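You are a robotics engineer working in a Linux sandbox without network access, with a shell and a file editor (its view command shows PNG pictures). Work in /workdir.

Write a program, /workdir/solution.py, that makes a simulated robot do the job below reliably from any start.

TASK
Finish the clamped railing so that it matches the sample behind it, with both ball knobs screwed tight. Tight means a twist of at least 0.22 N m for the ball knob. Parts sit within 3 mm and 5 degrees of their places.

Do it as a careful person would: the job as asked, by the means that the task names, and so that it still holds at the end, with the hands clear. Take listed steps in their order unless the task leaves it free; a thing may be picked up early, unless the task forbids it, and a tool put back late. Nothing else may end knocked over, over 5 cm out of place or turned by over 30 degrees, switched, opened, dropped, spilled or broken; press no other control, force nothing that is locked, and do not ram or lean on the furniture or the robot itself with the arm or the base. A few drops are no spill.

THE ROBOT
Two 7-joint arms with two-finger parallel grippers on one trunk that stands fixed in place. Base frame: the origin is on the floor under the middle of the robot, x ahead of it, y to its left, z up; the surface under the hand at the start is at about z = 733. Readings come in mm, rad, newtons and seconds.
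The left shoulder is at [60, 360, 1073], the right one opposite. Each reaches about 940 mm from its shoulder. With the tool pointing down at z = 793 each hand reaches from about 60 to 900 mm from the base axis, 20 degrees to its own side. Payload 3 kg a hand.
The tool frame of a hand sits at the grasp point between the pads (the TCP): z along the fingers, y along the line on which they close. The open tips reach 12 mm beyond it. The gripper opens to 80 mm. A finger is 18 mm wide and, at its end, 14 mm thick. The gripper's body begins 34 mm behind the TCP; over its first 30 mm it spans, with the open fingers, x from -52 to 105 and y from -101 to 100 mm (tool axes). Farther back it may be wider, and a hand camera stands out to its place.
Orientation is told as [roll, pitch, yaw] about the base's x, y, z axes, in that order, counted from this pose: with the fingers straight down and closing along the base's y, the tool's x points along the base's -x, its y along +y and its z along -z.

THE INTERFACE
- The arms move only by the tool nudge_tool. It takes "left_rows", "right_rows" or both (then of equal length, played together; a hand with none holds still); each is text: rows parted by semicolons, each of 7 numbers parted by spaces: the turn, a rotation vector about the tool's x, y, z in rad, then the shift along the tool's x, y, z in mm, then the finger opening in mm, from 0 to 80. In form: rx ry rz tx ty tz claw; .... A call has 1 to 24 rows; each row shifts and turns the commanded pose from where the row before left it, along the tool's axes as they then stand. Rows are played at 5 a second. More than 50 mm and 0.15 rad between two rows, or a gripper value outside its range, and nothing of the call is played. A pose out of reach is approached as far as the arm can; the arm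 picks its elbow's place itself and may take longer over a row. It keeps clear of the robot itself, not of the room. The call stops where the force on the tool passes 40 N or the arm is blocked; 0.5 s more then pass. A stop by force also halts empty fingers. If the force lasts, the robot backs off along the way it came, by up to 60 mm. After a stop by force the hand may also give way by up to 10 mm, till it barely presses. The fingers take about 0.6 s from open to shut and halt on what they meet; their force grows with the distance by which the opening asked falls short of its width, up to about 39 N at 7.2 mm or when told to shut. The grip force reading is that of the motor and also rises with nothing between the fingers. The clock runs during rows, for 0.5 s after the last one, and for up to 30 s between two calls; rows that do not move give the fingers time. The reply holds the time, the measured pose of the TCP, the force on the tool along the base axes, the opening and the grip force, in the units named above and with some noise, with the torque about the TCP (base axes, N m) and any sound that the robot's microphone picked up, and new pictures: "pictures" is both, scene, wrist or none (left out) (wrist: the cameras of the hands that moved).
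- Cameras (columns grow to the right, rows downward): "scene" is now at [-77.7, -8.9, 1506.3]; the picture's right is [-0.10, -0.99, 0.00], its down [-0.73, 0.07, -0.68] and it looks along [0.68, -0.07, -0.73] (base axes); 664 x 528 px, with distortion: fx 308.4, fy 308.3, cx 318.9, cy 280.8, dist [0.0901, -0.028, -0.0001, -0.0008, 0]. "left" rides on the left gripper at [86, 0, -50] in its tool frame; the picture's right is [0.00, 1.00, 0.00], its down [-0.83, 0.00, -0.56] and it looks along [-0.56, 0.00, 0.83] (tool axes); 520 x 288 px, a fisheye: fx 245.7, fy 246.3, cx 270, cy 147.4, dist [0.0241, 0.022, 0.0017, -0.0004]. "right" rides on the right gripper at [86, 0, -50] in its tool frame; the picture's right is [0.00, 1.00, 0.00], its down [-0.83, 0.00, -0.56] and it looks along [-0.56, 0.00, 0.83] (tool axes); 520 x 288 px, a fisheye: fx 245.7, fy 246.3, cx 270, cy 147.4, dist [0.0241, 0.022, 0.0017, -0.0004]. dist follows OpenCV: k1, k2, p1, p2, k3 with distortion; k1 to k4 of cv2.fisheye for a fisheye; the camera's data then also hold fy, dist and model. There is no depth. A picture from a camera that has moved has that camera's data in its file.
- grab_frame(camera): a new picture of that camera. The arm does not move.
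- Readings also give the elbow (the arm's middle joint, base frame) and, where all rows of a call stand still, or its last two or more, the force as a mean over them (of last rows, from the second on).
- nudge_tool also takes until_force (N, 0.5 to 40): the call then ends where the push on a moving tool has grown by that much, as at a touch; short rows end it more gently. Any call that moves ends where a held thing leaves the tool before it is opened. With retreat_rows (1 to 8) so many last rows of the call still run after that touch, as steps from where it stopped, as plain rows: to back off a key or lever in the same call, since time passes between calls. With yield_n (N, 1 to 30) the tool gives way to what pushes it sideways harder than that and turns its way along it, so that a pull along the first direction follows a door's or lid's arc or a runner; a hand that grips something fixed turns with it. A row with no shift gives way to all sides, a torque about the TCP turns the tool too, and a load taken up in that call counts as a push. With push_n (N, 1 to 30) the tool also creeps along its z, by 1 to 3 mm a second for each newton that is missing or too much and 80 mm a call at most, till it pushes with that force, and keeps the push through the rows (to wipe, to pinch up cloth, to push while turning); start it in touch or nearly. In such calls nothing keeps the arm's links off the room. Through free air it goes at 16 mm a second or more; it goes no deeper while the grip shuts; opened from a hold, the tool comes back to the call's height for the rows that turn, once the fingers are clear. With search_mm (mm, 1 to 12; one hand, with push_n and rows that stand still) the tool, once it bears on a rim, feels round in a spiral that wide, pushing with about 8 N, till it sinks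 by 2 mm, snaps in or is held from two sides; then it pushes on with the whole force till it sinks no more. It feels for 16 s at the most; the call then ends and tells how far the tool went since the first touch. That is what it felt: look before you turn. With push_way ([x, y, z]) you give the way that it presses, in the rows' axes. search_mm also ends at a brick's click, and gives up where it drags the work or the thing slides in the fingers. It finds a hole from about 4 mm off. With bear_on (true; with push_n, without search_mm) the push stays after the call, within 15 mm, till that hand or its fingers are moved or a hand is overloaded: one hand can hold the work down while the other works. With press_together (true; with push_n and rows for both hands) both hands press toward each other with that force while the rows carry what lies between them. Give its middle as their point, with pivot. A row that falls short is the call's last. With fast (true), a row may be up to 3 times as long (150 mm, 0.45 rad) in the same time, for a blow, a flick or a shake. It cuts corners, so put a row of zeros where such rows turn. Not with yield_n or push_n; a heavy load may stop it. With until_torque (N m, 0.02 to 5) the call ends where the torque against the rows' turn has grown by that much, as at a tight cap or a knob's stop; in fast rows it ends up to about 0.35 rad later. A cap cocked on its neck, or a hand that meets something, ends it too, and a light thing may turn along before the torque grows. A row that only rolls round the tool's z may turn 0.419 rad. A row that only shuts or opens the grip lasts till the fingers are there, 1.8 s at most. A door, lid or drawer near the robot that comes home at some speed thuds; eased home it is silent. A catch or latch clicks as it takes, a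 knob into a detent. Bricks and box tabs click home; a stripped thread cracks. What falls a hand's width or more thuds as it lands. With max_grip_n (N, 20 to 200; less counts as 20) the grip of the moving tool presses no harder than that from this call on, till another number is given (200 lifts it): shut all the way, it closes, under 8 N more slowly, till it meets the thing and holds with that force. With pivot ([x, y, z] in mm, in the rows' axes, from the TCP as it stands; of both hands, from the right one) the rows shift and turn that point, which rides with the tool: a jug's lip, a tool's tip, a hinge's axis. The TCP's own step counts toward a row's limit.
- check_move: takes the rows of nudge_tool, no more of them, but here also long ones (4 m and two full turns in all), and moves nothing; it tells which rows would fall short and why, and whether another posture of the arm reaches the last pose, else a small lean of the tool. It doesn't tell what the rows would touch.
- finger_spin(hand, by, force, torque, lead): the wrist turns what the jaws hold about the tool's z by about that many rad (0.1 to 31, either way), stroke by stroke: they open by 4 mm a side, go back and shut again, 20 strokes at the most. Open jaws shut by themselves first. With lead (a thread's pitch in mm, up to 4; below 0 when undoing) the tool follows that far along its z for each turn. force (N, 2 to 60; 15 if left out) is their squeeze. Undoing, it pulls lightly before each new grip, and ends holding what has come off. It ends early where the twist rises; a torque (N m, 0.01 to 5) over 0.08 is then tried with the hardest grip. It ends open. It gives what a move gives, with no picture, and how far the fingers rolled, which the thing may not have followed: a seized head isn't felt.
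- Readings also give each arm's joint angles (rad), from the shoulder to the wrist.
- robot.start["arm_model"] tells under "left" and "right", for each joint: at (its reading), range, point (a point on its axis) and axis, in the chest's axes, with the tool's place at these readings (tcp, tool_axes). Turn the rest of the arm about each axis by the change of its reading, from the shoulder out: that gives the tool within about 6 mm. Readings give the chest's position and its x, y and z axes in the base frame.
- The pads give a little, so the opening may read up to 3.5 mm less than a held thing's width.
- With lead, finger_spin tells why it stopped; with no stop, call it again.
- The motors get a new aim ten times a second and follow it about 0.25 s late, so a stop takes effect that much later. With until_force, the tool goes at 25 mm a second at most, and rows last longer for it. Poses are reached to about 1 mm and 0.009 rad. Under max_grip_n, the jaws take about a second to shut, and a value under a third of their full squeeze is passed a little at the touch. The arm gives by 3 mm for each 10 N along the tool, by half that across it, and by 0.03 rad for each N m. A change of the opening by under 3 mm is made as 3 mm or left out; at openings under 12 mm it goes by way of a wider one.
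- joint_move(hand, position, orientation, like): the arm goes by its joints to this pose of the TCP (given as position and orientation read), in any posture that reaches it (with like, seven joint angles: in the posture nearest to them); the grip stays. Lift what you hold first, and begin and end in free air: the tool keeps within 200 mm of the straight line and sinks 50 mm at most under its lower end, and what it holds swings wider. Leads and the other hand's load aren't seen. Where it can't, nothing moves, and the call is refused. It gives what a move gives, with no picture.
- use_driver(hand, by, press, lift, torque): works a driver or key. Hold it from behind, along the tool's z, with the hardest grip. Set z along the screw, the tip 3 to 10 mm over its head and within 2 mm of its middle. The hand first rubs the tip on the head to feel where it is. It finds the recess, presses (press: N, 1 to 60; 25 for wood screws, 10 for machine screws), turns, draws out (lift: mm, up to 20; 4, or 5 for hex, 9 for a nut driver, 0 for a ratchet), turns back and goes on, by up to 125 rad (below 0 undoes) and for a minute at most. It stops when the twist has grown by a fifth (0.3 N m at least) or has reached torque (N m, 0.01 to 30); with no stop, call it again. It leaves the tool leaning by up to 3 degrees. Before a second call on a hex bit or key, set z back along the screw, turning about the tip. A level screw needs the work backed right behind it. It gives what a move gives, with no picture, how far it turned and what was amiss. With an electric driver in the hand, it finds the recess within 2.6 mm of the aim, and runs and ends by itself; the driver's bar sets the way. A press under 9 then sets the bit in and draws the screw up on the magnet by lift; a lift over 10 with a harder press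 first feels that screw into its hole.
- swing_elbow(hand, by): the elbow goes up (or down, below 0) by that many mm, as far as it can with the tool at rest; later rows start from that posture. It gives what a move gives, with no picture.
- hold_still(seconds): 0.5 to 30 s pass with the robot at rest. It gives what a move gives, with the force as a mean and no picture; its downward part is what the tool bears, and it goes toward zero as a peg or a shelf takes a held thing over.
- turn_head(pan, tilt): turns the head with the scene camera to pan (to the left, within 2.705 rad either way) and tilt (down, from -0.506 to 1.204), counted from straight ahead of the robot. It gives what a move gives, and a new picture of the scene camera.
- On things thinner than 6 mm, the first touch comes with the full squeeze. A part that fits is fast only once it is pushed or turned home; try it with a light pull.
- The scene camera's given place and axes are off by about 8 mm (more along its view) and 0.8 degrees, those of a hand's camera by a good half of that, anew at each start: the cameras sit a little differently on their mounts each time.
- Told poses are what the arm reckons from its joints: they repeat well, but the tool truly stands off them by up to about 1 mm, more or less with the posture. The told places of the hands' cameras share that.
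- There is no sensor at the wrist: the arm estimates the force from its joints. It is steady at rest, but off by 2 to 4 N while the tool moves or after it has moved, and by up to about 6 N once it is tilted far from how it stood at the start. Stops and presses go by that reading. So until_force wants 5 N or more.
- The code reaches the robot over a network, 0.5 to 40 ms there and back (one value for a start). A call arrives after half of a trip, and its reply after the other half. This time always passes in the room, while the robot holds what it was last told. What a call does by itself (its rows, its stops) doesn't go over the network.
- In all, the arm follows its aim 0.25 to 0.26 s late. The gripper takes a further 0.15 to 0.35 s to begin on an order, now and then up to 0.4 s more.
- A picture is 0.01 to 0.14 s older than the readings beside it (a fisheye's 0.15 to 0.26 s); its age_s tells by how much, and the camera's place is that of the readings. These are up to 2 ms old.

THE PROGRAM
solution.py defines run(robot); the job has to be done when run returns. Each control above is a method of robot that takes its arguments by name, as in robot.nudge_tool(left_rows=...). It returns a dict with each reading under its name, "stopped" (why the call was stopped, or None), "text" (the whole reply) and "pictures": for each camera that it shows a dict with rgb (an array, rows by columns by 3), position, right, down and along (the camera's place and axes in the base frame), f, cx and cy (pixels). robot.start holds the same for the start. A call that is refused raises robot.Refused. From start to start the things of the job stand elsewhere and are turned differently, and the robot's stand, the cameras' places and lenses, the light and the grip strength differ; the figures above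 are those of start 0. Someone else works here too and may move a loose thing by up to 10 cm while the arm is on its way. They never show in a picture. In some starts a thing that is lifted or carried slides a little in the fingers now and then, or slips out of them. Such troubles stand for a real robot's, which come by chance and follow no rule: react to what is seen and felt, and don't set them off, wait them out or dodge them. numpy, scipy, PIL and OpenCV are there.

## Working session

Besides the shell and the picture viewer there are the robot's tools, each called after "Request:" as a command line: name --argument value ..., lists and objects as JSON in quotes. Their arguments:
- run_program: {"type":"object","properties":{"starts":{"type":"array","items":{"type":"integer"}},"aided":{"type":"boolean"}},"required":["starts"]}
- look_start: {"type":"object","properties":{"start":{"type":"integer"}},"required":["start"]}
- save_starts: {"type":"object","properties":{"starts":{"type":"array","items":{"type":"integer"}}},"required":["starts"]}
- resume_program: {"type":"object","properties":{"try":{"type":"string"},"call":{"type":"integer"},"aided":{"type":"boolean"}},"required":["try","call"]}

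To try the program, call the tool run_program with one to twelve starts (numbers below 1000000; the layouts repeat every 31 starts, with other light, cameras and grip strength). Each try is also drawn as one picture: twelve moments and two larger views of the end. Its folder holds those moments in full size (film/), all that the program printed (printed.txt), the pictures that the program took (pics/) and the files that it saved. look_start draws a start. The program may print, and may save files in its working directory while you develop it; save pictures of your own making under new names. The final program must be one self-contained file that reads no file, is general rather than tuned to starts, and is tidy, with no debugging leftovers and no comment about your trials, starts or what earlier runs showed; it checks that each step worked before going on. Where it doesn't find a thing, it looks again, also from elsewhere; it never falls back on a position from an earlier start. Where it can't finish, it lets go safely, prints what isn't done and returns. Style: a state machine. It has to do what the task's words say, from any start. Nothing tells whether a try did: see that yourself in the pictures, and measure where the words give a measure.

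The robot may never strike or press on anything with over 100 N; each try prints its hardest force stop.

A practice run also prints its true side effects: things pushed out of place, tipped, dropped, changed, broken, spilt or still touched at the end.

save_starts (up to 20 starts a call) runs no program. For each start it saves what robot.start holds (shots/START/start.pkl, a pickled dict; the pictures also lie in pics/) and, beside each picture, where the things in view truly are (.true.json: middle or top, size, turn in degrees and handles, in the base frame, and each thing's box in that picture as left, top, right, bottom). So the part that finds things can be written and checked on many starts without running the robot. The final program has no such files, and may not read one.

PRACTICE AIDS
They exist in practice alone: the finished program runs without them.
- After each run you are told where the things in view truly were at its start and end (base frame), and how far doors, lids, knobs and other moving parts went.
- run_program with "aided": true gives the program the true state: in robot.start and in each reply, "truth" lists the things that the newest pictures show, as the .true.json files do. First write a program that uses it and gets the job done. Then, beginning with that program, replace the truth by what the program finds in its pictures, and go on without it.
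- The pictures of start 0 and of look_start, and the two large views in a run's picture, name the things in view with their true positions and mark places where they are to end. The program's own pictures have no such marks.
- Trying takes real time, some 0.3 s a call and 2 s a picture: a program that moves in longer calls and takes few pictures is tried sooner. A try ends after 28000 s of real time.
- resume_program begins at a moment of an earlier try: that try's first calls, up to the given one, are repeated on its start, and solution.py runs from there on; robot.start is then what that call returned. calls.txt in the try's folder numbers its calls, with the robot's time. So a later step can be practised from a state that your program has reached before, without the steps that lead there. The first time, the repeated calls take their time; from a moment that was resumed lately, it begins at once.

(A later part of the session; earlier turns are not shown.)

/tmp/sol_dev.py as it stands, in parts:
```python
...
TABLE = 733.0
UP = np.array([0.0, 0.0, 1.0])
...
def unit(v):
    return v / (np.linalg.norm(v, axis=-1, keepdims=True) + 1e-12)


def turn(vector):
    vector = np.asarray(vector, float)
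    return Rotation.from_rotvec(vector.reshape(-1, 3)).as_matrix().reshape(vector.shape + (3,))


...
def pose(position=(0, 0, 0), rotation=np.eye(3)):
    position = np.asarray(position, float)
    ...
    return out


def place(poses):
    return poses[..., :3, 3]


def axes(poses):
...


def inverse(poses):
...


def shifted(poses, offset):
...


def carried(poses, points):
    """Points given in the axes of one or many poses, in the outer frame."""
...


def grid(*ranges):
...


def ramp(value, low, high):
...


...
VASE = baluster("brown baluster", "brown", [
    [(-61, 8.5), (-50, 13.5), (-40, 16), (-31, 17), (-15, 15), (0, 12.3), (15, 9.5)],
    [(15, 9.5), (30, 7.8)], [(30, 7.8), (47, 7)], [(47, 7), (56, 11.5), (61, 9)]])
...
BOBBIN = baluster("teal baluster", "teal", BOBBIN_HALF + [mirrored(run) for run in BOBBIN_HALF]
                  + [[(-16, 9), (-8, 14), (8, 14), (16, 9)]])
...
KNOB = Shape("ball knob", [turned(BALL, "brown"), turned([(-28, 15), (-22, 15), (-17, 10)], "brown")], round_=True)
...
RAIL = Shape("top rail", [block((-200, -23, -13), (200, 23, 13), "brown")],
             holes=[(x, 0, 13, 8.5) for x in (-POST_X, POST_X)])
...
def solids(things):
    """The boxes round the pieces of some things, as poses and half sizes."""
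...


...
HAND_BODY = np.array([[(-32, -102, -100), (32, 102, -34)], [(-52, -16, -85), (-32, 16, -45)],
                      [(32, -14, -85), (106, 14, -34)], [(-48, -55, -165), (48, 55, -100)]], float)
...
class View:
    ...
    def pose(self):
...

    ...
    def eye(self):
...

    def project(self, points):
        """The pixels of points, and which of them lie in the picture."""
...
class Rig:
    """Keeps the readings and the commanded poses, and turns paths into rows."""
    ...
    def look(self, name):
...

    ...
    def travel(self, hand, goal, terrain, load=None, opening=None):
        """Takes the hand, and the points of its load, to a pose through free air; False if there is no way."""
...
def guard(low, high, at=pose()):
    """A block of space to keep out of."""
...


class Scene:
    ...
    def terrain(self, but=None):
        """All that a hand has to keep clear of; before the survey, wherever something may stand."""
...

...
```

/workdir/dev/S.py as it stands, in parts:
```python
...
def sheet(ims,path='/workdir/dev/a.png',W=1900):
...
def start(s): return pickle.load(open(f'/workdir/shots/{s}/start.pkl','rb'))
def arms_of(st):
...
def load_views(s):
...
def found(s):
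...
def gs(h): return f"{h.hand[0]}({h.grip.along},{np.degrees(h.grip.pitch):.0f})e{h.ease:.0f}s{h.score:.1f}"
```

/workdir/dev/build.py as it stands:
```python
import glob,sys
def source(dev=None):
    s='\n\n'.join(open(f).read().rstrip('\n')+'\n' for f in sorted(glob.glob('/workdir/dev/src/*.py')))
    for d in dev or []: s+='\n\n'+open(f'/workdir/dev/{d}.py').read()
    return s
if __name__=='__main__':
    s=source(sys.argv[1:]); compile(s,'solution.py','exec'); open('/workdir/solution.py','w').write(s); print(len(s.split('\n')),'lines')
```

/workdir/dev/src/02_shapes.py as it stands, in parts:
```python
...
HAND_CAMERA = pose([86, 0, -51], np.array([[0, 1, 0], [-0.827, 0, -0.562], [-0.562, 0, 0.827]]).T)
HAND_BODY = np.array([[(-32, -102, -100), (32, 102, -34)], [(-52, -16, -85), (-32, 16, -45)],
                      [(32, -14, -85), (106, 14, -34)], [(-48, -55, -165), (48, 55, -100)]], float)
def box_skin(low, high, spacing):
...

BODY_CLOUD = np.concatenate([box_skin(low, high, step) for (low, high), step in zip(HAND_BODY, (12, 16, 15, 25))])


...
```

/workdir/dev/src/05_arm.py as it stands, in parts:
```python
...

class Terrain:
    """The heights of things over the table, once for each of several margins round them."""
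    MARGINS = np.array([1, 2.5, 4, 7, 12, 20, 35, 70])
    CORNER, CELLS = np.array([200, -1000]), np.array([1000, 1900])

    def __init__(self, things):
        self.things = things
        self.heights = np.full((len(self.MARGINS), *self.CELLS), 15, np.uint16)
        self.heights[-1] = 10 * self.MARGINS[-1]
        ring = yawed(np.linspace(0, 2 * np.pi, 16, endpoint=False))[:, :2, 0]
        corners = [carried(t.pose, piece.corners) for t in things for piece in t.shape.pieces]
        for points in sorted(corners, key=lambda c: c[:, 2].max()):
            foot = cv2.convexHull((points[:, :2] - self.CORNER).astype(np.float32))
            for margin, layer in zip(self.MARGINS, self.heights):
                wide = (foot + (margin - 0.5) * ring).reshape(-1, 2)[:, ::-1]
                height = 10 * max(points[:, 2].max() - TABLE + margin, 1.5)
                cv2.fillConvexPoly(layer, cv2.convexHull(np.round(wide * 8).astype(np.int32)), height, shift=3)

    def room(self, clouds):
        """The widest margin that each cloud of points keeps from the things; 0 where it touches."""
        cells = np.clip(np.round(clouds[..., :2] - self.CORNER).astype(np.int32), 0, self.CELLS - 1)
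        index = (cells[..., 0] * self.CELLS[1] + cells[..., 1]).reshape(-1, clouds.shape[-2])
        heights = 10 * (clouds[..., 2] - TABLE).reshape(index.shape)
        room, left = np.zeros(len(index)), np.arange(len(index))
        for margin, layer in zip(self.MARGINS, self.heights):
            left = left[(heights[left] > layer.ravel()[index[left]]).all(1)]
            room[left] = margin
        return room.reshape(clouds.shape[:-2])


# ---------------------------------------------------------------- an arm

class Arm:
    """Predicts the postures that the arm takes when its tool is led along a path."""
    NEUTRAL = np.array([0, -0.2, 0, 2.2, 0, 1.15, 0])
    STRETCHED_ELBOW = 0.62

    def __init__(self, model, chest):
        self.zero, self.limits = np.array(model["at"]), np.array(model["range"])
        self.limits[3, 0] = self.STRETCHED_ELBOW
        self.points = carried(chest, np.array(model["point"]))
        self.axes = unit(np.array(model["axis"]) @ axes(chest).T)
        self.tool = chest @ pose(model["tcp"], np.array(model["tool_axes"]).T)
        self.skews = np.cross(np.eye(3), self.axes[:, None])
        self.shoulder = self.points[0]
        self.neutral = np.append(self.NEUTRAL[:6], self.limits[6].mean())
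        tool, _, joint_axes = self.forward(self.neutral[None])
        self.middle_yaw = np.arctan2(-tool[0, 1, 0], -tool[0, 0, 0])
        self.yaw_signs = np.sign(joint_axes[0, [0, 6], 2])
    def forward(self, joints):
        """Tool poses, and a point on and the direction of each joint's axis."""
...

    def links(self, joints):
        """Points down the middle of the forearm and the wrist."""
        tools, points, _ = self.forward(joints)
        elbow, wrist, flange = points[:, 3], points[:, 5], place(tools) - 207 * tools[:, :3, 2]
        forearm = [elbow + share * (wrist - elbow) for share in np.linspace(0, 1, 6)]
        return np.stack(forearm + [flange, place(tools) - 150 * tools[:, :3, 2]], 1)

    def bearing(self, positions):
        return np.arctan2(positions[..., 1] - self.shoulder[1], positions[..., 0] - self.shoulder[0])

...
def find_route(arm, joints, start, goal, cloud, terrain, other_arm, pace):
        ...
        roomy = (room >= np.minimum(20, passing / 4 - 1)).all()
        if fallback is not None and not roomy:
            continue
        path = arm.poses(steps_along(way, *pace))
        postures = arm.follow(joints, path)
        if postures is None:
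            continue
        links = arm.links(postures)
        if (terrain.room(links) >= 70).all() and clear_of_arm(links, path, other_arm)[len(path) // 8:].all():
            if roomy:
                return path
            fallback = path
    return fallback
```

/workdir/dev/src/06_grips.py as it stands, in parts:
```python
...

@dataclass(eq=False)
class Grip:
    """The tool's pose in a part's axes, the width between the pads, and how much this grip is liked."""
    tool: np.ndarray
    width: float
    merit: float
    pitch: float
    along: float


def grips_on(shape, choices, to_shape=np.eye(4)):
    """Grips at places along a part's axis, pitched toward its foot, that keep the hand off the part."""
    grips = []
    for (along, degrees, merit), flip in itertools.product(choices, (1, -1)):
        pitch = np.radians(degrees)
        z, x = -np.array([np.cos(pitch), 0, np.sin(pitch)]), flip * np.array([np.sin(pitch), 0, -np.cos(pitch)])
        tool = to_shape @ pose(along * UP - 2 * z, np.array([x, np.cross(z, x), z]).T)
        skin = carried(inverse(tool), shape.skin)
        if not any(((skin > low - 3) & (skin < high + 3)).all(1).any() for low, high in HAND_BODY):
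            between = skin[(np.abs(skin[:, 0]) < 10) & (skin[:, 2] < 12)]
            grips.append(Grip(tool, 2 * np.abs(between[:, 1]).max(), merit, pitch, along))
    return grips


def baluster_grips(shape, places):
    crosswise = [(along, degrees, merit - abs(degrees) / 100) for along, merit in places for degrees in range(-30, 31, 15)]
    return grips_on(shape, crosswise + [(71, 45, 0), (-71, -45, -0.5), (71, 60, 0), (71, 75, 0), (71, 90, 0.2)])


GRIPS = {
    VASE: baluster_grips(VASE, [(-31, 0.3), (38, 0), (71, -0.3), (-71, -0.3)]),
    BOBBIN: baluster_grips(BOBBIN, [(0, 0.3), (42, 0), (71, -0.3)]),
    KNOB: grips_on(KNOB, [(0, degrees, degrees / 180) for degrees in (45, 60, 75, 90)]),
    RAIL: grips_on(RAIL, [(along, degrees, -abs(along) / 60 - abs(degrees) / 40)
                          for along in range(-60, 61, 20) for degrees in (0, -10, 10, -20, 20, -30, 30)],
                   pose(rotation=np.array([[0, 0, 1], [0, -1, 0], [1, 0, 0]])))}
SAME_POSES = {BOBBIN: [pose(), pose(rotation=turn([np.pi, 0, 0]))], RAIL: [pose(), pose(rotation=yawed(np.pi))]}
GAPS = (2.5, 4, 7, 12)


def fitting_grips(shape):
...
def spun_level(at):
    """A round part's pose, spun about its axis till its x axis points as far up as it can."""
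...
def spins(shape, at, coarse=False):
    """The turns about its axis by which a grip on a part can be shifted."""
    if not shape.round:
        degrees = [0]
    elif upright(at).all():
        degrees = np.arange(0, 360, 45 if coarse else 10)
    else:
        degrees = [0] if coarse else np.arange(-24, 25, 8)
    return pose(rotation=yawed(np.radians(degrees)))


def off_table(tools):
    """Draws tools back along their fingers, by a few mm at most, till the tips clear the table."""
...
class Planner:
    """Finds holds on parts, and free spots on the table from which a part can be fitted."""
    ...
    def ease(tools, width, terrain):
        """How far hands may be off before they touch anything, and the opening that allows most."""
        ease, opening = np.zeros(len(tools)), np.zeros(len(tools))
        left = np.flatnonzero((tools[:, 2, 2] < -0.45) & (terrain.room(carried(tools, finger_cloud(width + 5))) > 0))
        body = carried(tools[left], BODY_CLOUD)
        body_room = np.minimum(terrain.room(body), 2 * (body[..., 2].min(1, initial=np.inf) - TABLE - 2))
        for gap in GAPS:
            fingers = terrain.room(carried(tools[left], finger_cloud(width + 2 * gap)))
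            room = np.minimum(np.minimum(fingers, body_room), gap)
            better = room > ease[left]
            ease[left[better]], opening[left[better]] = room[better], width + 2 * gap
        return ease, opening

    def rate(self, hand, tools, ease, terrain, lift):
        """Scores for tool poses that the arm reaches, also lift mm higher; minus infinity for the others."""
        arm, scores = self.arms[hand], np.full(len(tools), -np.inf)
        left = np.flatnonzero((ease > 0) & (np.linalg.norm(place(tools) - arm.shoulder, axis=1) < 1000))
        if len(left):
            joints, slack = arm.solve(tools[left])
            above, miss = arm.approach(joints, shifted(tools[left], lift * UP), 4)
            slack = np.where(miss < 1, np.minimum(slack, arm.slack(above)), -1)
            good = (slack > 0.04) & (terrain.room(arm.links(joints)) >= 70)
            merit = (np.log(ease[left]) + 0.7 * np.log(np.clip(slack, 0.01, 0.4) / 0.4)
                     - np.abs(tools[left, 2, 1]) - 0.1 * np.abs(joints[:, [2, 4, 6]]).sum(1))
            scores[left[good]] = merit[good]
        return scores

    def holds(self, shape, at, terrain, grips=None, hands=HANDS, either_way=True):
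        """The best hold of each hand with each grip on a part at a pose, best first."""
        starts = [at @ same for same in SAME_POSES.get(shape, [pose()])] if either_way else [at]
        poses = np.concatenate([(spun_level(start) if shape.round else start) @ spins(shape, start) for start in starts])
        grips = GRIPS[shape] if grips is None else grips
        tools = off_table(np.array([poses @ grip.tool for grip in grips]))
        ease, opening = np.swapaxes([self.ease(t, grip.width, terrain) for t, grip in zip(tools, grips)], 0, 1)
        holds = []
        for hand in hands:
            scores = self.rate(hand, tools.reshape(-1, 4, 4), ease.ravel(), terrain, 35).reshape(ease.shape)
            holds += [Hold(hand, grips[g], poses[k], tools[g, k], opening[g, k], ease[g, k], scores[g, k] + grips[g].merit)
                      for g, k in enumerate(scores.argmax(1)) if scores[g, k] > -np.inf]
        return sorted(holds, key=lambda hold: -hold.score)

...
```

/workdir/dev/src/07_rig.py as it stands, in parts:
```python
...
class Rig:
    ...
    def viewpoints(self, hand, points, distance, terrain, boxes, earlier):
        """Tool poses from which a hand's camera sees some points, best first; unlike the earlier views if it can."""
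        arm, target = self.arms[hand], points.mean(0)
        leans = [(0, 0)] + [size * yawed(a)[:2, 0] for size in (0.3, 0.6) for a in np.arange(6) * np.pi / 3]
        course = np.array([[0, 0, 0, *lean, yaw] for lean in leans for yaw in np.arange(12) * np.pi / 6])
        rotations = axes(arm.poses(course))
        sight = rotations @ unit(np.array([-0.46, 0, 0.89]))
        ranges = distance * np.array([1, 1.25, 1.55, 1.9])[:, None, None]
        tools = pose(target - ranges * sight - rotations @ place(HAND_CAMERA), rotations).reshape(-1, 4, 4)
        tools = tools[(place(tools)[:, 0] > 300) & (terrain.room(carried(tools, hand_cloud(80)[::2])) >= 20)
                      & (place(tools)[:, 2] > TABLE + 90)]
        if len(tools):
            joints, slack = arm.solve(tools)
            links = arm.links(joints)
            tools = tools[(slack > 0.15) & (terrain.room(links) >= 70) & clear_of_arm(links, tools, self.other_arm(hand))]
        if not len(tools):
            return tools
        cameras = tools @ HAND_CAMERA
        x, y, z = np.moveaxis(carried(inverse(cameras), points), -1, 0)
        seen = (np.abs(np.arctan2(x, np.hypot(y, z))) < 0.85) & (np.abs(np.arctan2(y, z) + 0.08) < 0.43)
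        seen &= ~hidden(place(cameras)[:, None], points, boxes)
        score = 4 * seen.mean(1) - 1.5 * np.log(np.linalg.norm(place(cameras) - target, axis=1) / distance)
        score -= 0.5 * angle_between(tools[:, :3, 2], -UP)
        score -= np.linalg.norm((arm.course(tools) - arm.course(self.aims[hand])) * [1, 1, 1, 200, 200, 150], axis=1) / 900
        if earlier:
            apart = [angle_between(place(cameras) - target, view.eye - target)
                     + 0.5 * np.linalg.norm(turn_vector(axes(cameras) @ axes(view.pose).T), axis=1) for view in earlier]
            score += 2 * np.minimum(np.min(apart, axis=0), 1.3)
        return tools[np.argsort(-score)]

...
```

View /workdir/dev/a.png

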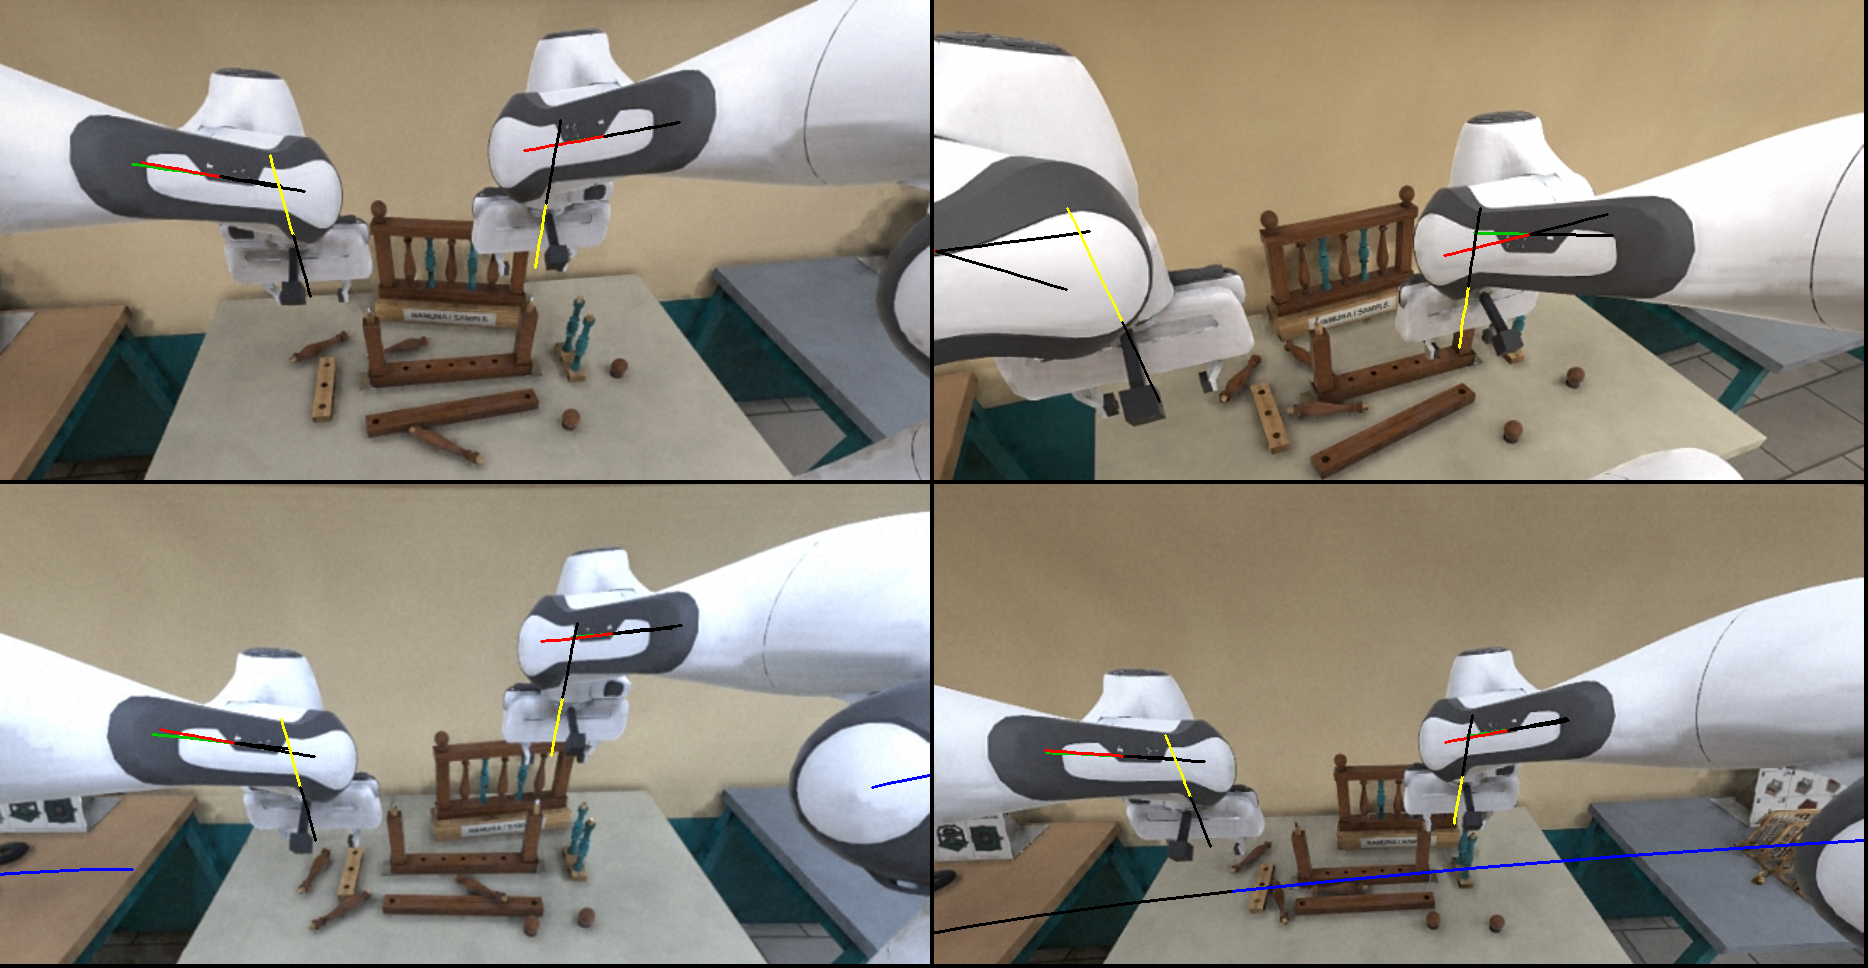

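```bash
cd /workdir/dev && export OMP_NUM_THREADS=1 OPENBLAS_NUM_THREADS=1
python3 - <<'E'
p='src/05_arm.py'; s=open(p).read()
s=s.replace('''        self.things = things
        self.heights = np.full((len(self.MARGINS), *self.CELLS), 15, np.uint16)
        self.heights[-1] = 10 * self.MARGINS[-1]
''','''        self.boxes = solids(things)
        self.heights = np.full((len(self.MARGINS), *self.CELLS), 15, np.uint16)
''')
s=s.replace("MARGINS = np.array([1, 2.5, 4, 7, 12, 20, 35, 70])","MARGINS = np.array([1, 2.5, 4, 7, 12, 20, 35])")
s=s.replace('''        return room.reshape(clouds.shape[:-2])

''','''        return room.reshape(clouds.shape[:-2])

    def link_room(self, links):
        """How far the balls that stand for an arm's links keep from the things and the table."""
        room = links[..., 2] - TABLE
        for box, half in zip(*self.boxes):
            if box[2, 3] + np.abs(box[2, :3]) @ half > links[..., 2].min(initial=np.inf) - 100:
                outside = np.maximum(np.abs((links - place(box)) @ axes(box)) - half, 0)
                room = np.minimum(room, np.linalg.norm(outside, axis=-1))
        return (room - Arm.BALLS[:, -1]).min(-1)

''')
s=s.replace('''    STRETCHED_ELBOW = 0.62
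''','''    STRETCHED_ELBOW = 0.62
    # Offsets from the wrist toward the elbow, the bulge of the forearm, the tool's axis and its tip; radius.
    BALLS = np.array([(384, 0, 0, 0, 65), (300, 0, 0, 0, 62), (230, 0, 0, 0, 60), (170, 25, 0, 0, 58), (110, 65, 0, 0, 48),
                      (55, 82, 0, 0, 46), (0, 85, 0, 0, 54), (0, 40, 0, 0, 52), (0, 0, 0, 0, 52), (0, 0, 44, 0, 50),
                      (0, 0, 88, -40, 48), (0, 0, 88, 10, 50), (0, 0, 88, 60, 48)])
''')
a=s.index('    def links'); b=s.index('    def bearing')
s=s[:a]+'''    def links(self, joints):
        """The middles of the balls that stand for the forearm and the wrist."""
        tools, points, directions = self.forward(joints)
        wrist, tip, side = points[:, 5], tools[:, :3, 2], np.sign(self.shoulder[1])
        ways = [side * directions[:, 4], -side * directions[:, 5], unit(np.cross(tip, np.cross(place(tools) - wrist, tip))), tip]
        return wrist[:, None] + self.BALLS[:, :4] @ np.stack(ways, 1)

'''+s[b:]
s=s.replace("(terrain.room(links) >= 70).all()","(terrain.link_room(links) > LINK_GAP).all()")
s=s.replace('''class Terrain:''','''LINK_GAP = 6.0


class Terrain:''')
open(p,'w').write(s)
p='src/07_rig.py'; s=open(p).read()
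s=s.replace("(terrain.room(links) >= 70)","(terrain.link_room(links) > 25)")
open(p,'w').write(s)

p='src/06_grips.py'; s=open(p).read()
a=s.index('@dataclass(eq=False)\nclass Grip'); b=s.index('SAME_POSES')
s=s[:a]+'''@dataclass(eq=False)
class Grip:
    """The tool's pose in a part's axes, the width between the pads, and how much this grip is liked.

    A skewed grip sets the fingers askew over a lying part, span apart, and turns it square as they shut.
    """
    tool: np.ndarray
    width: float
    span: float
    skew: np.ndarray
    merit: float
    pitch: float
    along: float


def grips_on(shape, choices, skews=(0,), back=2.0, to_shape=np.eye(4)):
    """Grips at places along a part's axis, pitched toward its foot, that keep the hand off the part."""
    def span(skin):
        return 2 * np.abs(skin[(np.abs(skin[:, 0]) < 10.5) & (skin[:, 2] < 12), 1]).max()

    grips, points = [], shape.edges[:, 0]
    for (along, degrees, merit), flip, skew in itertools.product(choices, (1, -1), np.radians(skews)):
        pitch = np.radians(degrees)
        z, x = -np.array([np.cos(pitch), 0, np.sin(pitch)]), flip * np.array([np.sin(pitch), 0, -np.cos(pitch)])
        tool = to_shape @ pose(along * UP - back * z, np.array([x, np.cross(z, x), z]).T)
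        squared = pose(along * UP, turn([skew, 0, 0])) @ pose(-along * UP)
        before, after = carried(inverse(squared @ tool), points), carried(inverse(tool), points)
        both = np.concatenate([before, after])
        if span(before) < 72 and not any(((both > low - 3) & (both < high + 3)).all(1).any() for low, high in HAND_BODY):
            grips.append(Grip(tool, span(after), span(before), squared, merit - 1.5 * skew ** 2 - back / 15, pitch, along))
    return grips


def baluster_grips(shape, places):
    """The usual grips on a baluster, and the awkward ones for where it lies hemmed in."""
    crosswise = [(along, degrees, merit - abs(degrees) / 100) for along, merit in places for degrees in range(-30, 31, 15)]
    usual = grips_on(shape, crosswise + [(71, 45, 0), (-71, -45, -0.5), (71, 60, 0), (71, 75, 0), (71, 90, 0.2)])
    return usual, grips_on(shape, crosswise, range(-60, 61, 15), 6.0)


GRIPS, AWKWARD_GRIPS = {}, {}
GRIPS[VASE], AWKWARD_GRIPS[VASE] = baluster_grips(VASE, [(-31, 0.3), (0, 0), (36, 0), (71, -0.3), (-71, -0.3)])
GRIPS[BOBBIN], AWKWARD_GRIPS[BOBBIN] = baluster_grips(BOBBIN, [(0, 0.3), (42, 0), (71, -0.3)])
GRIPS[KNOB] = grips_on(KNOB, [(0, degrees, degrees / 180) for degrees in (45, 60, 75, 90)])
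GRIPS[RAIL] = grips_on(RAIL, [(along, degrees, -abs(along) / 60 - abs(degrees) / 40)
                              for along in range(-60, 61, 20) for degrees in (0, -10, 10, -20, 20, -30, 30)],
                       to_shape=pose(rotation=np.array([[0, 0, 1], [0, -1, 0], [1, 0, 0]])))
'''+s[b:]
s=s.replace("np.arange(-24, 25, 8)","np.arange(-24, 25, 6)")
s=s.replace('''        for gap in GAPS:
            fingers''','''        for gap in np.minimum(GAPS, (80 - width) / 2):
            fingers''')
s=s.replace('''            good = (slack > 0.04) & (terrain.room(arm.links(joints)) >= 70)
            merit = (np.log(ease[left]) + 0.7 * np.log(np.clip(slack, 0.01, 0.4) / 0.4)
''','''            room = terrain.link_room(arm.links(joints)) - LINK_GAP
            good = (slack > 0.04) & (room > 2)
            merit = (np.log(ease[left]) + 0.7 * np.log(np.clip(slack, 0.01, 0.4) / 0.4) + 0.5 * np.log(np.clip(room, 1, 25) / 25)
''')
a=s.index("        poses = np.concatenate([(spun_level(start)"); b=s.index("        holds = []")
s=s[:a]+'''        starts = spun_level(np.array(starts)) if shape.round else np.array(starts)
        grips = GRIPS[shape] if grips is None else grips
        poses = np.array([((starts @ grip.skew)[:, None] @ spins(shape, at)).reshape(-1, 4, 4) for grip in grips])
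        tools = off_table(poses @ np.array([grip.tool for grip in grips])[:, None])
        ease, opening = np.swapaxes([self.ease(t, grip.span, terrain) for t, grip in zip(tools, grips)], 0, 1)
'''+s[b:]
s=s.replace("poses[k], tools[g, k]","poses[g, k], tools[g, k]")
open(p,'w').write(s)
E
sed -i 's/^def gs(h).*/def gs(h): return f"{h.hand[0]}({h.grip.along},{np.degrees(h.grip.pitch):.0f},k{np.degrees(turn_vector(axes(h.grip.skew))[0]):.0f})e{h.ease:.0f}s{h.score:.1f}"/' S.py
cat > t12.py <<'E'
from S import *
for s in map(int,sys.argv[1:]):
    th=found(s); F=th[0].pose; P=Planner(arms_of(start(s)))
    for p in th:
        if p.shape is VASE:
            T=Terrain([q for q in th if q is not p]); f=P.holds(p.shape,p.pose,T); t0=time.time()
            if f and f[0].score>1: continue
            g=P.holds(p.shape,p.pose,T,AWKWARD_GRIPS[VASE])
            def blocked(h):
                c=carried(h.part_pose,VASE.skin); c=c[c[:,2]>TABLE+5]; return 'B' if T.room(c[None])[0]==0 else ''
            print(s,(place(p.pose)-place(F))[:2].round(),[gs(h) for h in f[:1]],'awk',[gs(h)+blocked(h) for h in g[:3]],f'{time.time()-t0:.1f}s')
E
(python3 t12.py $(seq 0 15) > /tmp/a1.txt 2>&1 &  sleep 3; python3 t12.py $(seq 16 30) > /tmp/a2.txt 2>&1; wait); cat /tmp/a1.txt /tmp/a2.txt; python3 -c "
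import time;t=time.time()
from S import *
print(time.time()-t,len(AWKWARD_GRIPS[VASE]),len(VASE.edges))"
```

```text
0 [102. 127.] [] awk ['r(-31,-15,k-30)e7s-0.1', 'l(71,30,k-30)e7s-0.3', 'r(-71,0,k45)e7s-0.3B'] 0.3s
1 [109. -90.] [] awk ['r(0,0,k-45)e4s-1.3B'] 0.2s
3 [-45. 108.] [] awk [] 0.2s
4 [ 45. -25.] [] awk [] 0.2s
6 [ 65. -22.] ['r(0,15,k0)e2s-0.0'] awk ['r(36,0,k30)e12s1.4B', 'r(36,-15,k15)e7s1.1B', 'r(36,0,k45)e12s0.9B'] 0.2s
6 [100. 387.] ['l(71,0,k0)e7s0.9'] awk ['l(71,0,k15)e12s1.1B', 'l(71,0,k30)e12s0.8B', 'l(71,0,k0)e7s0.7'] 0.2s
7 [150. 173.] ['l(71,15,k0)e1s-0.8'] awk ['l(71,15,k-30)e12s0.9B', 'l(71,30,k-15)e7s0.5', 'l(71,0,k-30)e12s0.5B'] 0.2s
8 [108. 219.] [] awk ['l(-71,-15,k-45)e7s-0.3', 'l(-71,-30,k-45)e6s-1.3'] 0.3s
12 [ 55. 106.] ['r(-71,-15,k0)e1s-2.0'] awk ['r(-71,-15,k0)e2s-1.2', 'r(-71,-15,k0)e2s-1.2', 'r(-71,-30,k-15)e1s-1.6'] 0.2s
13 [140. 121.] ['r(36,15,k0)e4s-0.2'] awk ['r(36,15,k-15)e12s1.0', 'r(36,15,k0)e7s0.4', 'l(71,0,k-15)e7s0.4'] 0.3s
13 [-45. -25.] [] awk [] 0.2s
15 [-57.  34.] ['l(-71,0,k0)e4s0.8'] awk ['l(-71,0,k0)e4s0.6', 'r(-71,0,k0)e4s0.6', 'l(-71,0,k15)e4s0.5'] 0.2s
15 [ 84. 123.] [] awk ['r(36,15,k15)e7s0.7', 'r(36,30,k15)e7s0.4', 'r(0,30,k15)e7s0.2'] 0.3s
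16 [-51.  80.] [] awk [] 0.2s
19 [106. 226.] [] awk ['l(71,0,k-45)e7s0.0', 'l(36,30,k-45)e7s0.0B', 'l(0,30,k-45)e5s-0.5'] 0.3s
20 [ 70. 138.] [] awk ['r(-71,-15,k-30)e7s0.0', 'r(-71,-30,k-30)e7s-0.3', 'r(-31,-30,k-30)e2s-0.9'] 0.3s
20 [-14. 258.] ['l(-71,0,k0)e4s0.9'] awk ['l(-71,0,k0)e4s0.6', 'r(-71,0,k0)e4s0.6', 'l(-71,0,k-15)e4s0.5B'] 0.2s
21 [127. 177.] ['r(36,-15,k0)e12s-0.0'] awk ['r(36,-15,k-15)e12s0.7', 'r(0,0,k0)e7s0.2', 'r(36,0,k0)e7s-0.1'] 0.3s
22 [ 65. 183.] ['l(-71,0,k0)e7s0.5'] awk ['l(-71,-30,k0)e7s0.6', 'l(-71,0,k-15)e12s0.6B', 'l(-71,-30,k-15)e7s0.6B'] 0.2s
24 [ 59. 249.] [] awk ['r(-31,0,k15)e1s-0.6', 'r(36,-15,k0)e4s-0.7', 'r(-31,0,k15)e1s-0.8'] 0.3s
25 [65. 77.] [] awk [] 0.2s
26 [111.  92.] ['l(-31,0,k0)e4s0.5'] awk ['l(-31,0,k15)e7s1.1', 'l(-31,0,k0)e7s1.0', 'l(-31,0,k30)e7s0.9'] 0.3s
27 [71. 17.] [] awk ['l(-31,-15,k45)e1s-2.2B'] 0.2s
27 [-70. 273.] ['l(-71,15,k0)e7s1.0'] awk ['l(-71,0,k30)e7s0.7B', 'l(-71,15,k0)e7s0.7B', 'l(-71,0,k0)e7s0.7B'] 0.2s
28 [-50.   4.] ['l(36,15,k0)e1s-0.5'] awk ['l(36,15,k0)e1s-0.8', 'r(36,0,k0)e1s-0.8', 'l(36,0,k0)e1s-0.8'] 0.2s
29 [147. 247.] ['l(71,0,k0)e4s-0.4'] awk ['l(0,30,k30)e12s0.3', 'l(36,30,k30)e12s0.3', 'l(71,15,k15)e7s0.3'] 0.4s
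29 [78. 90.] ['r(0,15,k0)e2s0.2'] awk ['r(36,0,k45)e7s0.3B', 'r(36,0,k30)e7s0.1B', 'r(0,15,k15)e4s0.1B'] 0.2s
0.665452241897583 285 1560
```

```bash
cd /workdir/dev && cat > tail_hand.py <<'E'
import pickle
def run(robot):
    rig=Rig(robot); out={'start':robot.start,'views':[]}; T=Terrain([guard((350,-800,TABLE),(1150,800,TABLE+200)),guard((850,-800,TABLE),(1150,800,TABLE+330))])
    raw=rig.view
    def view(name,picture):
        v=raw(name,picture); out['views'].append(('v',name,picture,v.robot_boxes,{k:x for k,x in rig.readings.items() if k not in('pictures','text','arm_model')})); return v
    rig.view=view
    A=rig.arms
    rig.travel('left',A['left'].poses(np.array([550,200,1130,0,0,0.])),T)
    rig.travel('right',A['right'].poses(np.array([550,-200,1150,0,0,0.])),T,opening=30)
    print(rig.travel('left',A['left'].poses(np.array([550,170,1190,-.9,0,-np.pi/2])),T)); rig.look('left')
    for c in ([550,-150,1200,0,0,0],[550,-120,1200,0,0,np.pi/2],[550,-60,1230,np.pi/2-.1,0,0],[550,-60,1230,np.pi/2-.1,0,np.pi/2]):
        print(rig.travel('right',A['right'].poses(np.array(c,float)),T)); rig.look('left')
    pickle.dump(out,open('views.pkl','wb'))
E
python3 build.py tail_hand
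```

```text
1397 lines
```

Request:
run_program --starts '[31]'

```text
start 31: the program ran to its end; ended at 23 s after 13 calls; force stops 0; side effects: none; picture: runs/017_start31/film.png
truly, at the start (base frame, mm): brown vase baluster middle [463.0, -63.0, 749.0], turned -34.0 degrees; teal bobbin baluster middle [660.0, -410.0, 828.0], turned -90.0 degrees; brown vase baluster middle [792.0, 26.0, 749.0], turned -166.0 degrees; teal bobbin baluster middle [730.0, -410.0, 828.0], turned -90.0 degrees; brown vase baluster middle [820.0, 231.0, 749.0], turned 36.0 degrees; top rail middle [555.0, -91.0, 746.0], turned -84.0 degrees; ball knob middle [497.0, -349.0, 757.0], turned -84.0 degrees; ball knob middle [645.0, -516.0, 757.0], turned -97.0 degrees
truly, at the end (base frame, mm): brown vase baluster middle [463.0, -63.0, 749.0], turned -34.0 degrees; teal bobbin baluster middle [660.0, -410.0, 828.0], turned -90.0 degrees; brown vase baluster middle [792.0, 26.0, 749.0], turned -166.0 degrees; teal bobbin baluster middle [730.0, -410.0, 828.0], turned -90.0 degrees; brown vase baluster middle [820.0, 231.0, 749.0], turned 36.0 degrees; top rail middle [555.0, -91.0, 746.0], turned -84.0 degrees; ball knob middle [497.0, -349.0, 757.0], turned -84.0 degrees; ball knob middle [645.0, -516.0, 757.0], turned -97.0 degrees
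True
True
True
True
True
```

```bash
cd /workdir/dev && cat > t16.py <<'E'
from S import *
rig,V=load_views(31); ims=[]
for t,n,v,r in V:
    rig.readings.update(r); T=rig.tool('right')
    im=np.clip(v.rgb*110,0,255); im=(255*(im/255)**0.75).astype(np.uint8)[...,::-1]; sc=1.8
    im=cv2.resize(im,None,fx=sc,fy=sc,interpolation=cv2.INTER_CUBIC)
    for lo,hi in HAND_BODY:
        c=grid(*zip(lo,hi))
        for a in range(8):
            for b in range(a):
                if (c[a]!=c[b]).sum()==1:
                    px,ok=v.project(carried(T,np.linspace(c[a],c[b],8))); cv2.polylines(im,[((px+.5)*sc).astype(np.int32)],False,(0,0,255),1)
    ims.append(im)
sheet(ims[1:])
E
python3 t16.py
```

```text
(no output)
```

View /workdir/dev/a.png

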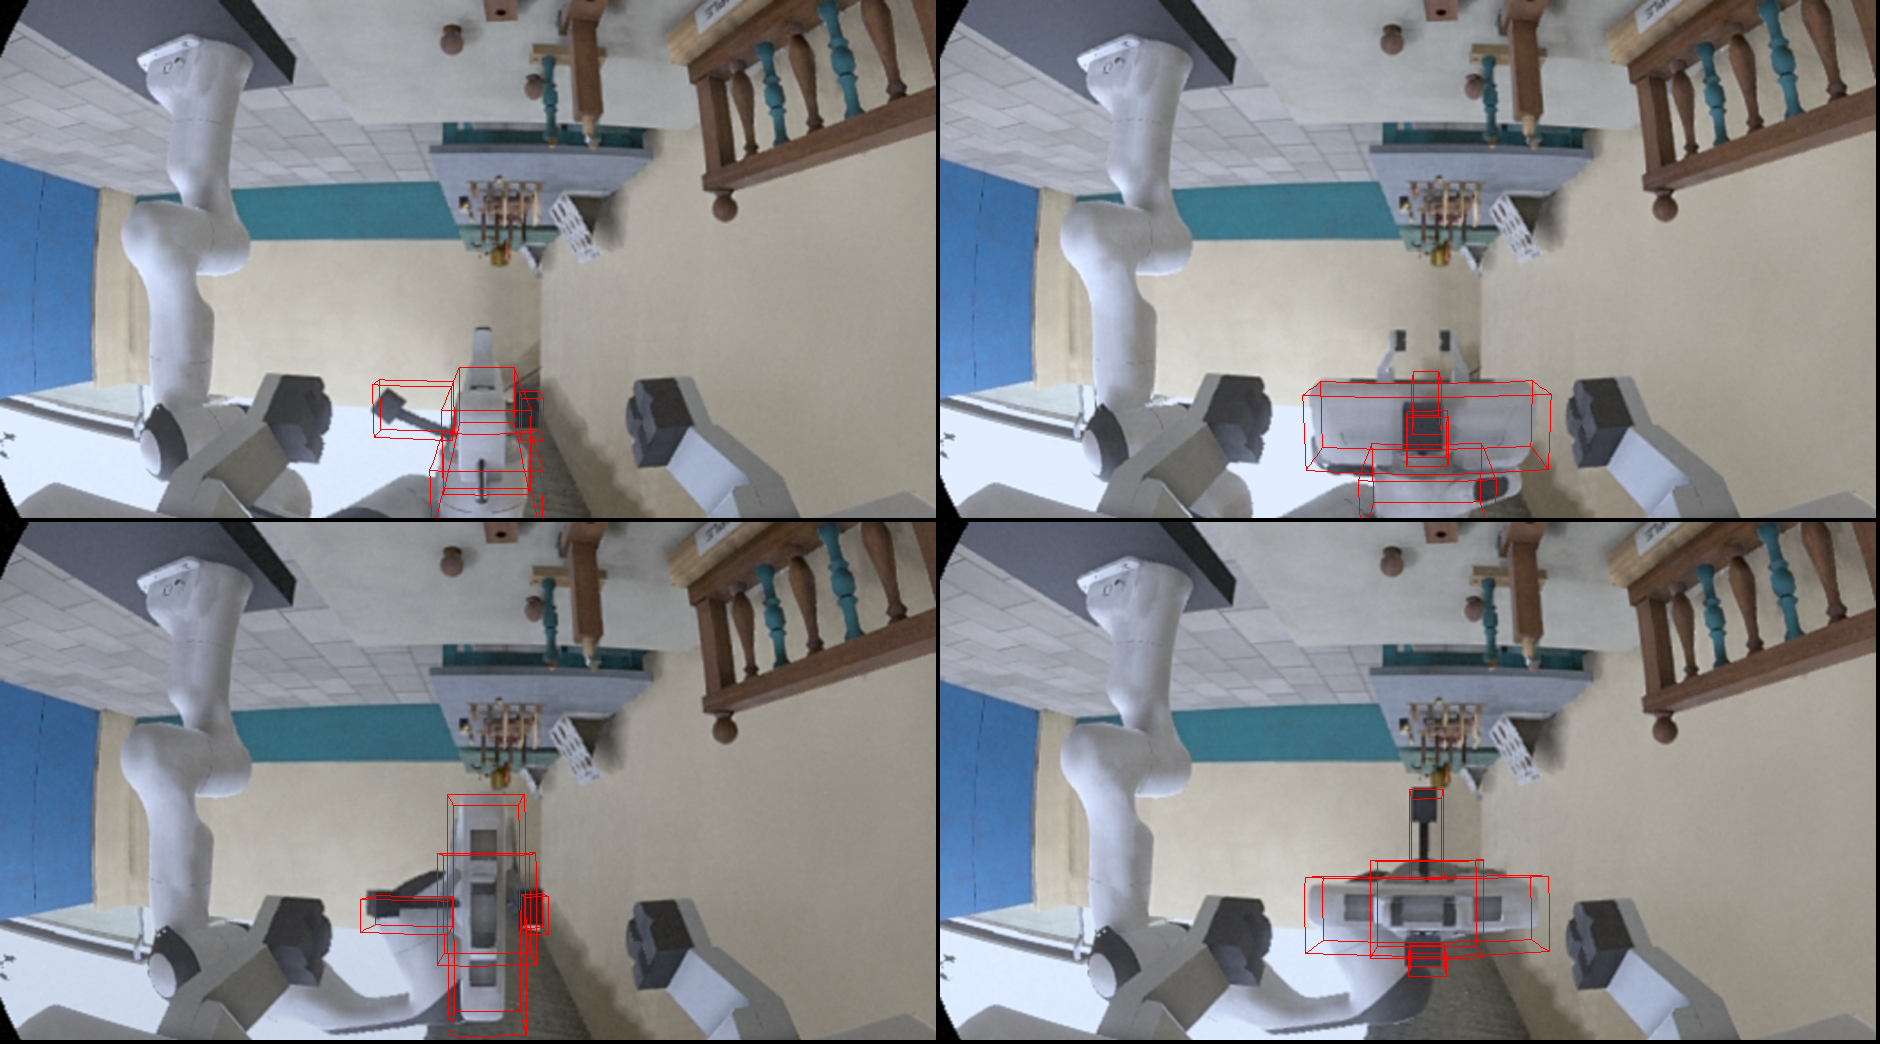

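```bash
cd /workdir/dev && export OMP_NUM_THREADS=1 OPENBLAS_NUM_THREADS=1; python3 - <<'E'
p='src/02_shapes.py'; s=open(p).read()
s=s.replace('''BODY_CLOUD = np.concatenate([box_skin(low, high, step) for (low, high), step in zip(HAND_BODY, (12, 16, 15, 25))])
''','''def tapered(points):
    """The housing narrows toward the fingers and toward its ends."""
    x, y, z = points.T
    return np.stack([x * (0.67 + ramp(-z, 34, 100) * (0.33 - 0.2 * (y / 102) ** 2)), y * (0.95 + 0.05 * ramp(-z, 34, 50)), z], 1)


BODY_CLOUD = np.concatenate([tapered(box_skin(*HAND_BODY[0], 13))]
                            + [box_skin(low, high, step) for (low, high), step in zip(HAND_BODY[1:], (16, 15, 25))])
''')
s=s.replace("[(-52, -16, -85), (-32, 16, -45)]","[(-52, -16, -85), (-26, 16, -48)]")
open(p,'w').write(s)
p='src/06_grips.py'; s=open(p).read()
s=s.replace("range(-60, 61, 15), 6.0)","range(-60, 61, 10), 6.0)")
open(p,'w').write(s)
E
cat > t17.py <<'E'
from S import *
print(len(BODY_CLOUD),len(AWKWARD_GRIPS[VASE]))
for s in map(int,sys.argv[1:]):
    th=found(s); F=th[0].pose; P=Planner(arms_of(start(s)))
    for p in th:
        if p.shape is VASE:
            T=Terrain([q for q in th if q is not p]); G=GRIPS[VASE]+AWKWARD_GRIPS[VASE]; f=P.holds(p.shape,p.pose,T,G)
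            if f and f[0].score>0.3: continue
            def blocked(h):
                c=carried(h.part_pose,VASE.skin); c=c[c[:,2]>TABLE+5]; return 'B' if T.room(c[None])[0]==0 else ''
            line=f'{s} {(place(p.pose)-place(F))[:2].round()} '+(gs(f[0])+blocked(f[0]) if f else '-')
            w=unit(np.cross(p.pose[:3,2],UP)); w*=np.sign(w[0])
            for sg in (-1,1):
              for d in (8,16,32):
                at=shifted(p.pose,sg*d*w); c=carried(at,VASE.skin); c=c[c[:,2]>TABLE+5]
                if T.room(c[None])[0]==0: break
                g=P.holds(VASE,at,T,G); line+=f' |{sg*d}: '+(gs(g[0])+blocked(g[0]) if g else '-')
            print(line)
E
(python3 t17.py $(seq 0 15) > /tmp/a1.txt 2>&1 &  sleep 3; python3 t17.py $(seq 16 30) > /tmp/a2.txt 2>&1; wait); cat /tmp/a1.txt /tmp/a2.txt
```

```text
545 410
1 [109. -90.] r(0,0,k-30)e4s-0.2B |-8: r(0,0,k-40)e11s0.2B |-16: r(-31,0,k-30)e7s0.8B |-32: r(-31,0,k-40)e12s1.3B
3 [-45. 108.] - |-8: l(36,-15,k0)e1s-0.6 |-16: l(-31,0,k0)e2s0.9 |-32: l(-31,0,k0)e7s2.0
4 [ 45. -25.] - |8: l(36,0,k0)e1s-0.6 |16: r(-31,0,k0)e2s0.7 |32: r(-31,0,k0)e4s1.0
8 [108. 219.] l(-71,-15,k-40)e7s0.0 |-8: l(-71,-15,k-40)e7s0.0 |-16: l(-71,-15,k-40)e4s-1.4 |-32: - |8: l(-71,-15,k-40)e7s-0.0 |16: l(-71,-15,k-40)e4s-0.4
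12 [ 55. 106.] r(-71,-15,k0)e2s-1.2 |8: r(-71,-15,k-20)e2s-0.9 |16: r(-71,-30,k-20)e4s-0.8 |32: -
13 [-45. -25.] - |-8: l(-71,-15,k0)e2s-0.2 |-16: l(-31,0,k0)e2s0.9
545 410
16 [-51.  80.] - |-8: l(36,-15,k0)e4s0.9 |-16: l(36,-15,k0)e1s-0.5 |8: -
19 [106. 226.] l(36,30,k-40)e7s0.1B |-8: l(71,0,k-50)e12s0.3 |-16: r(71,30,k-10)e4s0.0 |-32: l(71,30,k-50)e7s-0.5B |8: l(36,30,k-40)e7s0.2B
20 [ 70. 138.] r(-31,-30,k-20)e4s0.2 |-8: r(-71,-15,k-20)e7s0.3 |8: r(-71,-30,k-30)e12s0.1 |16: l(71,30,k-10)e7s-0.3 |32: l(71,30,k0)e4s-0.7
25 [65. 77.] - |-8: - |8: - |16: r(71,15,k-50)e1s-2.8B
27 [71. 17.] - |-8: - |-16: r(71,0,k50)e1s-3.5B |8: l(-31,-15,k40)e1s-2.1B |16: l(-31,-30,k50)e1s-3.4B
28 [-50.   4.] l(36,15,k0)e1s-0.5 |-8: r(36,0,k0)e4s1.0 |-16: l(36,0,k0)e4s1.2 |-32: -
```

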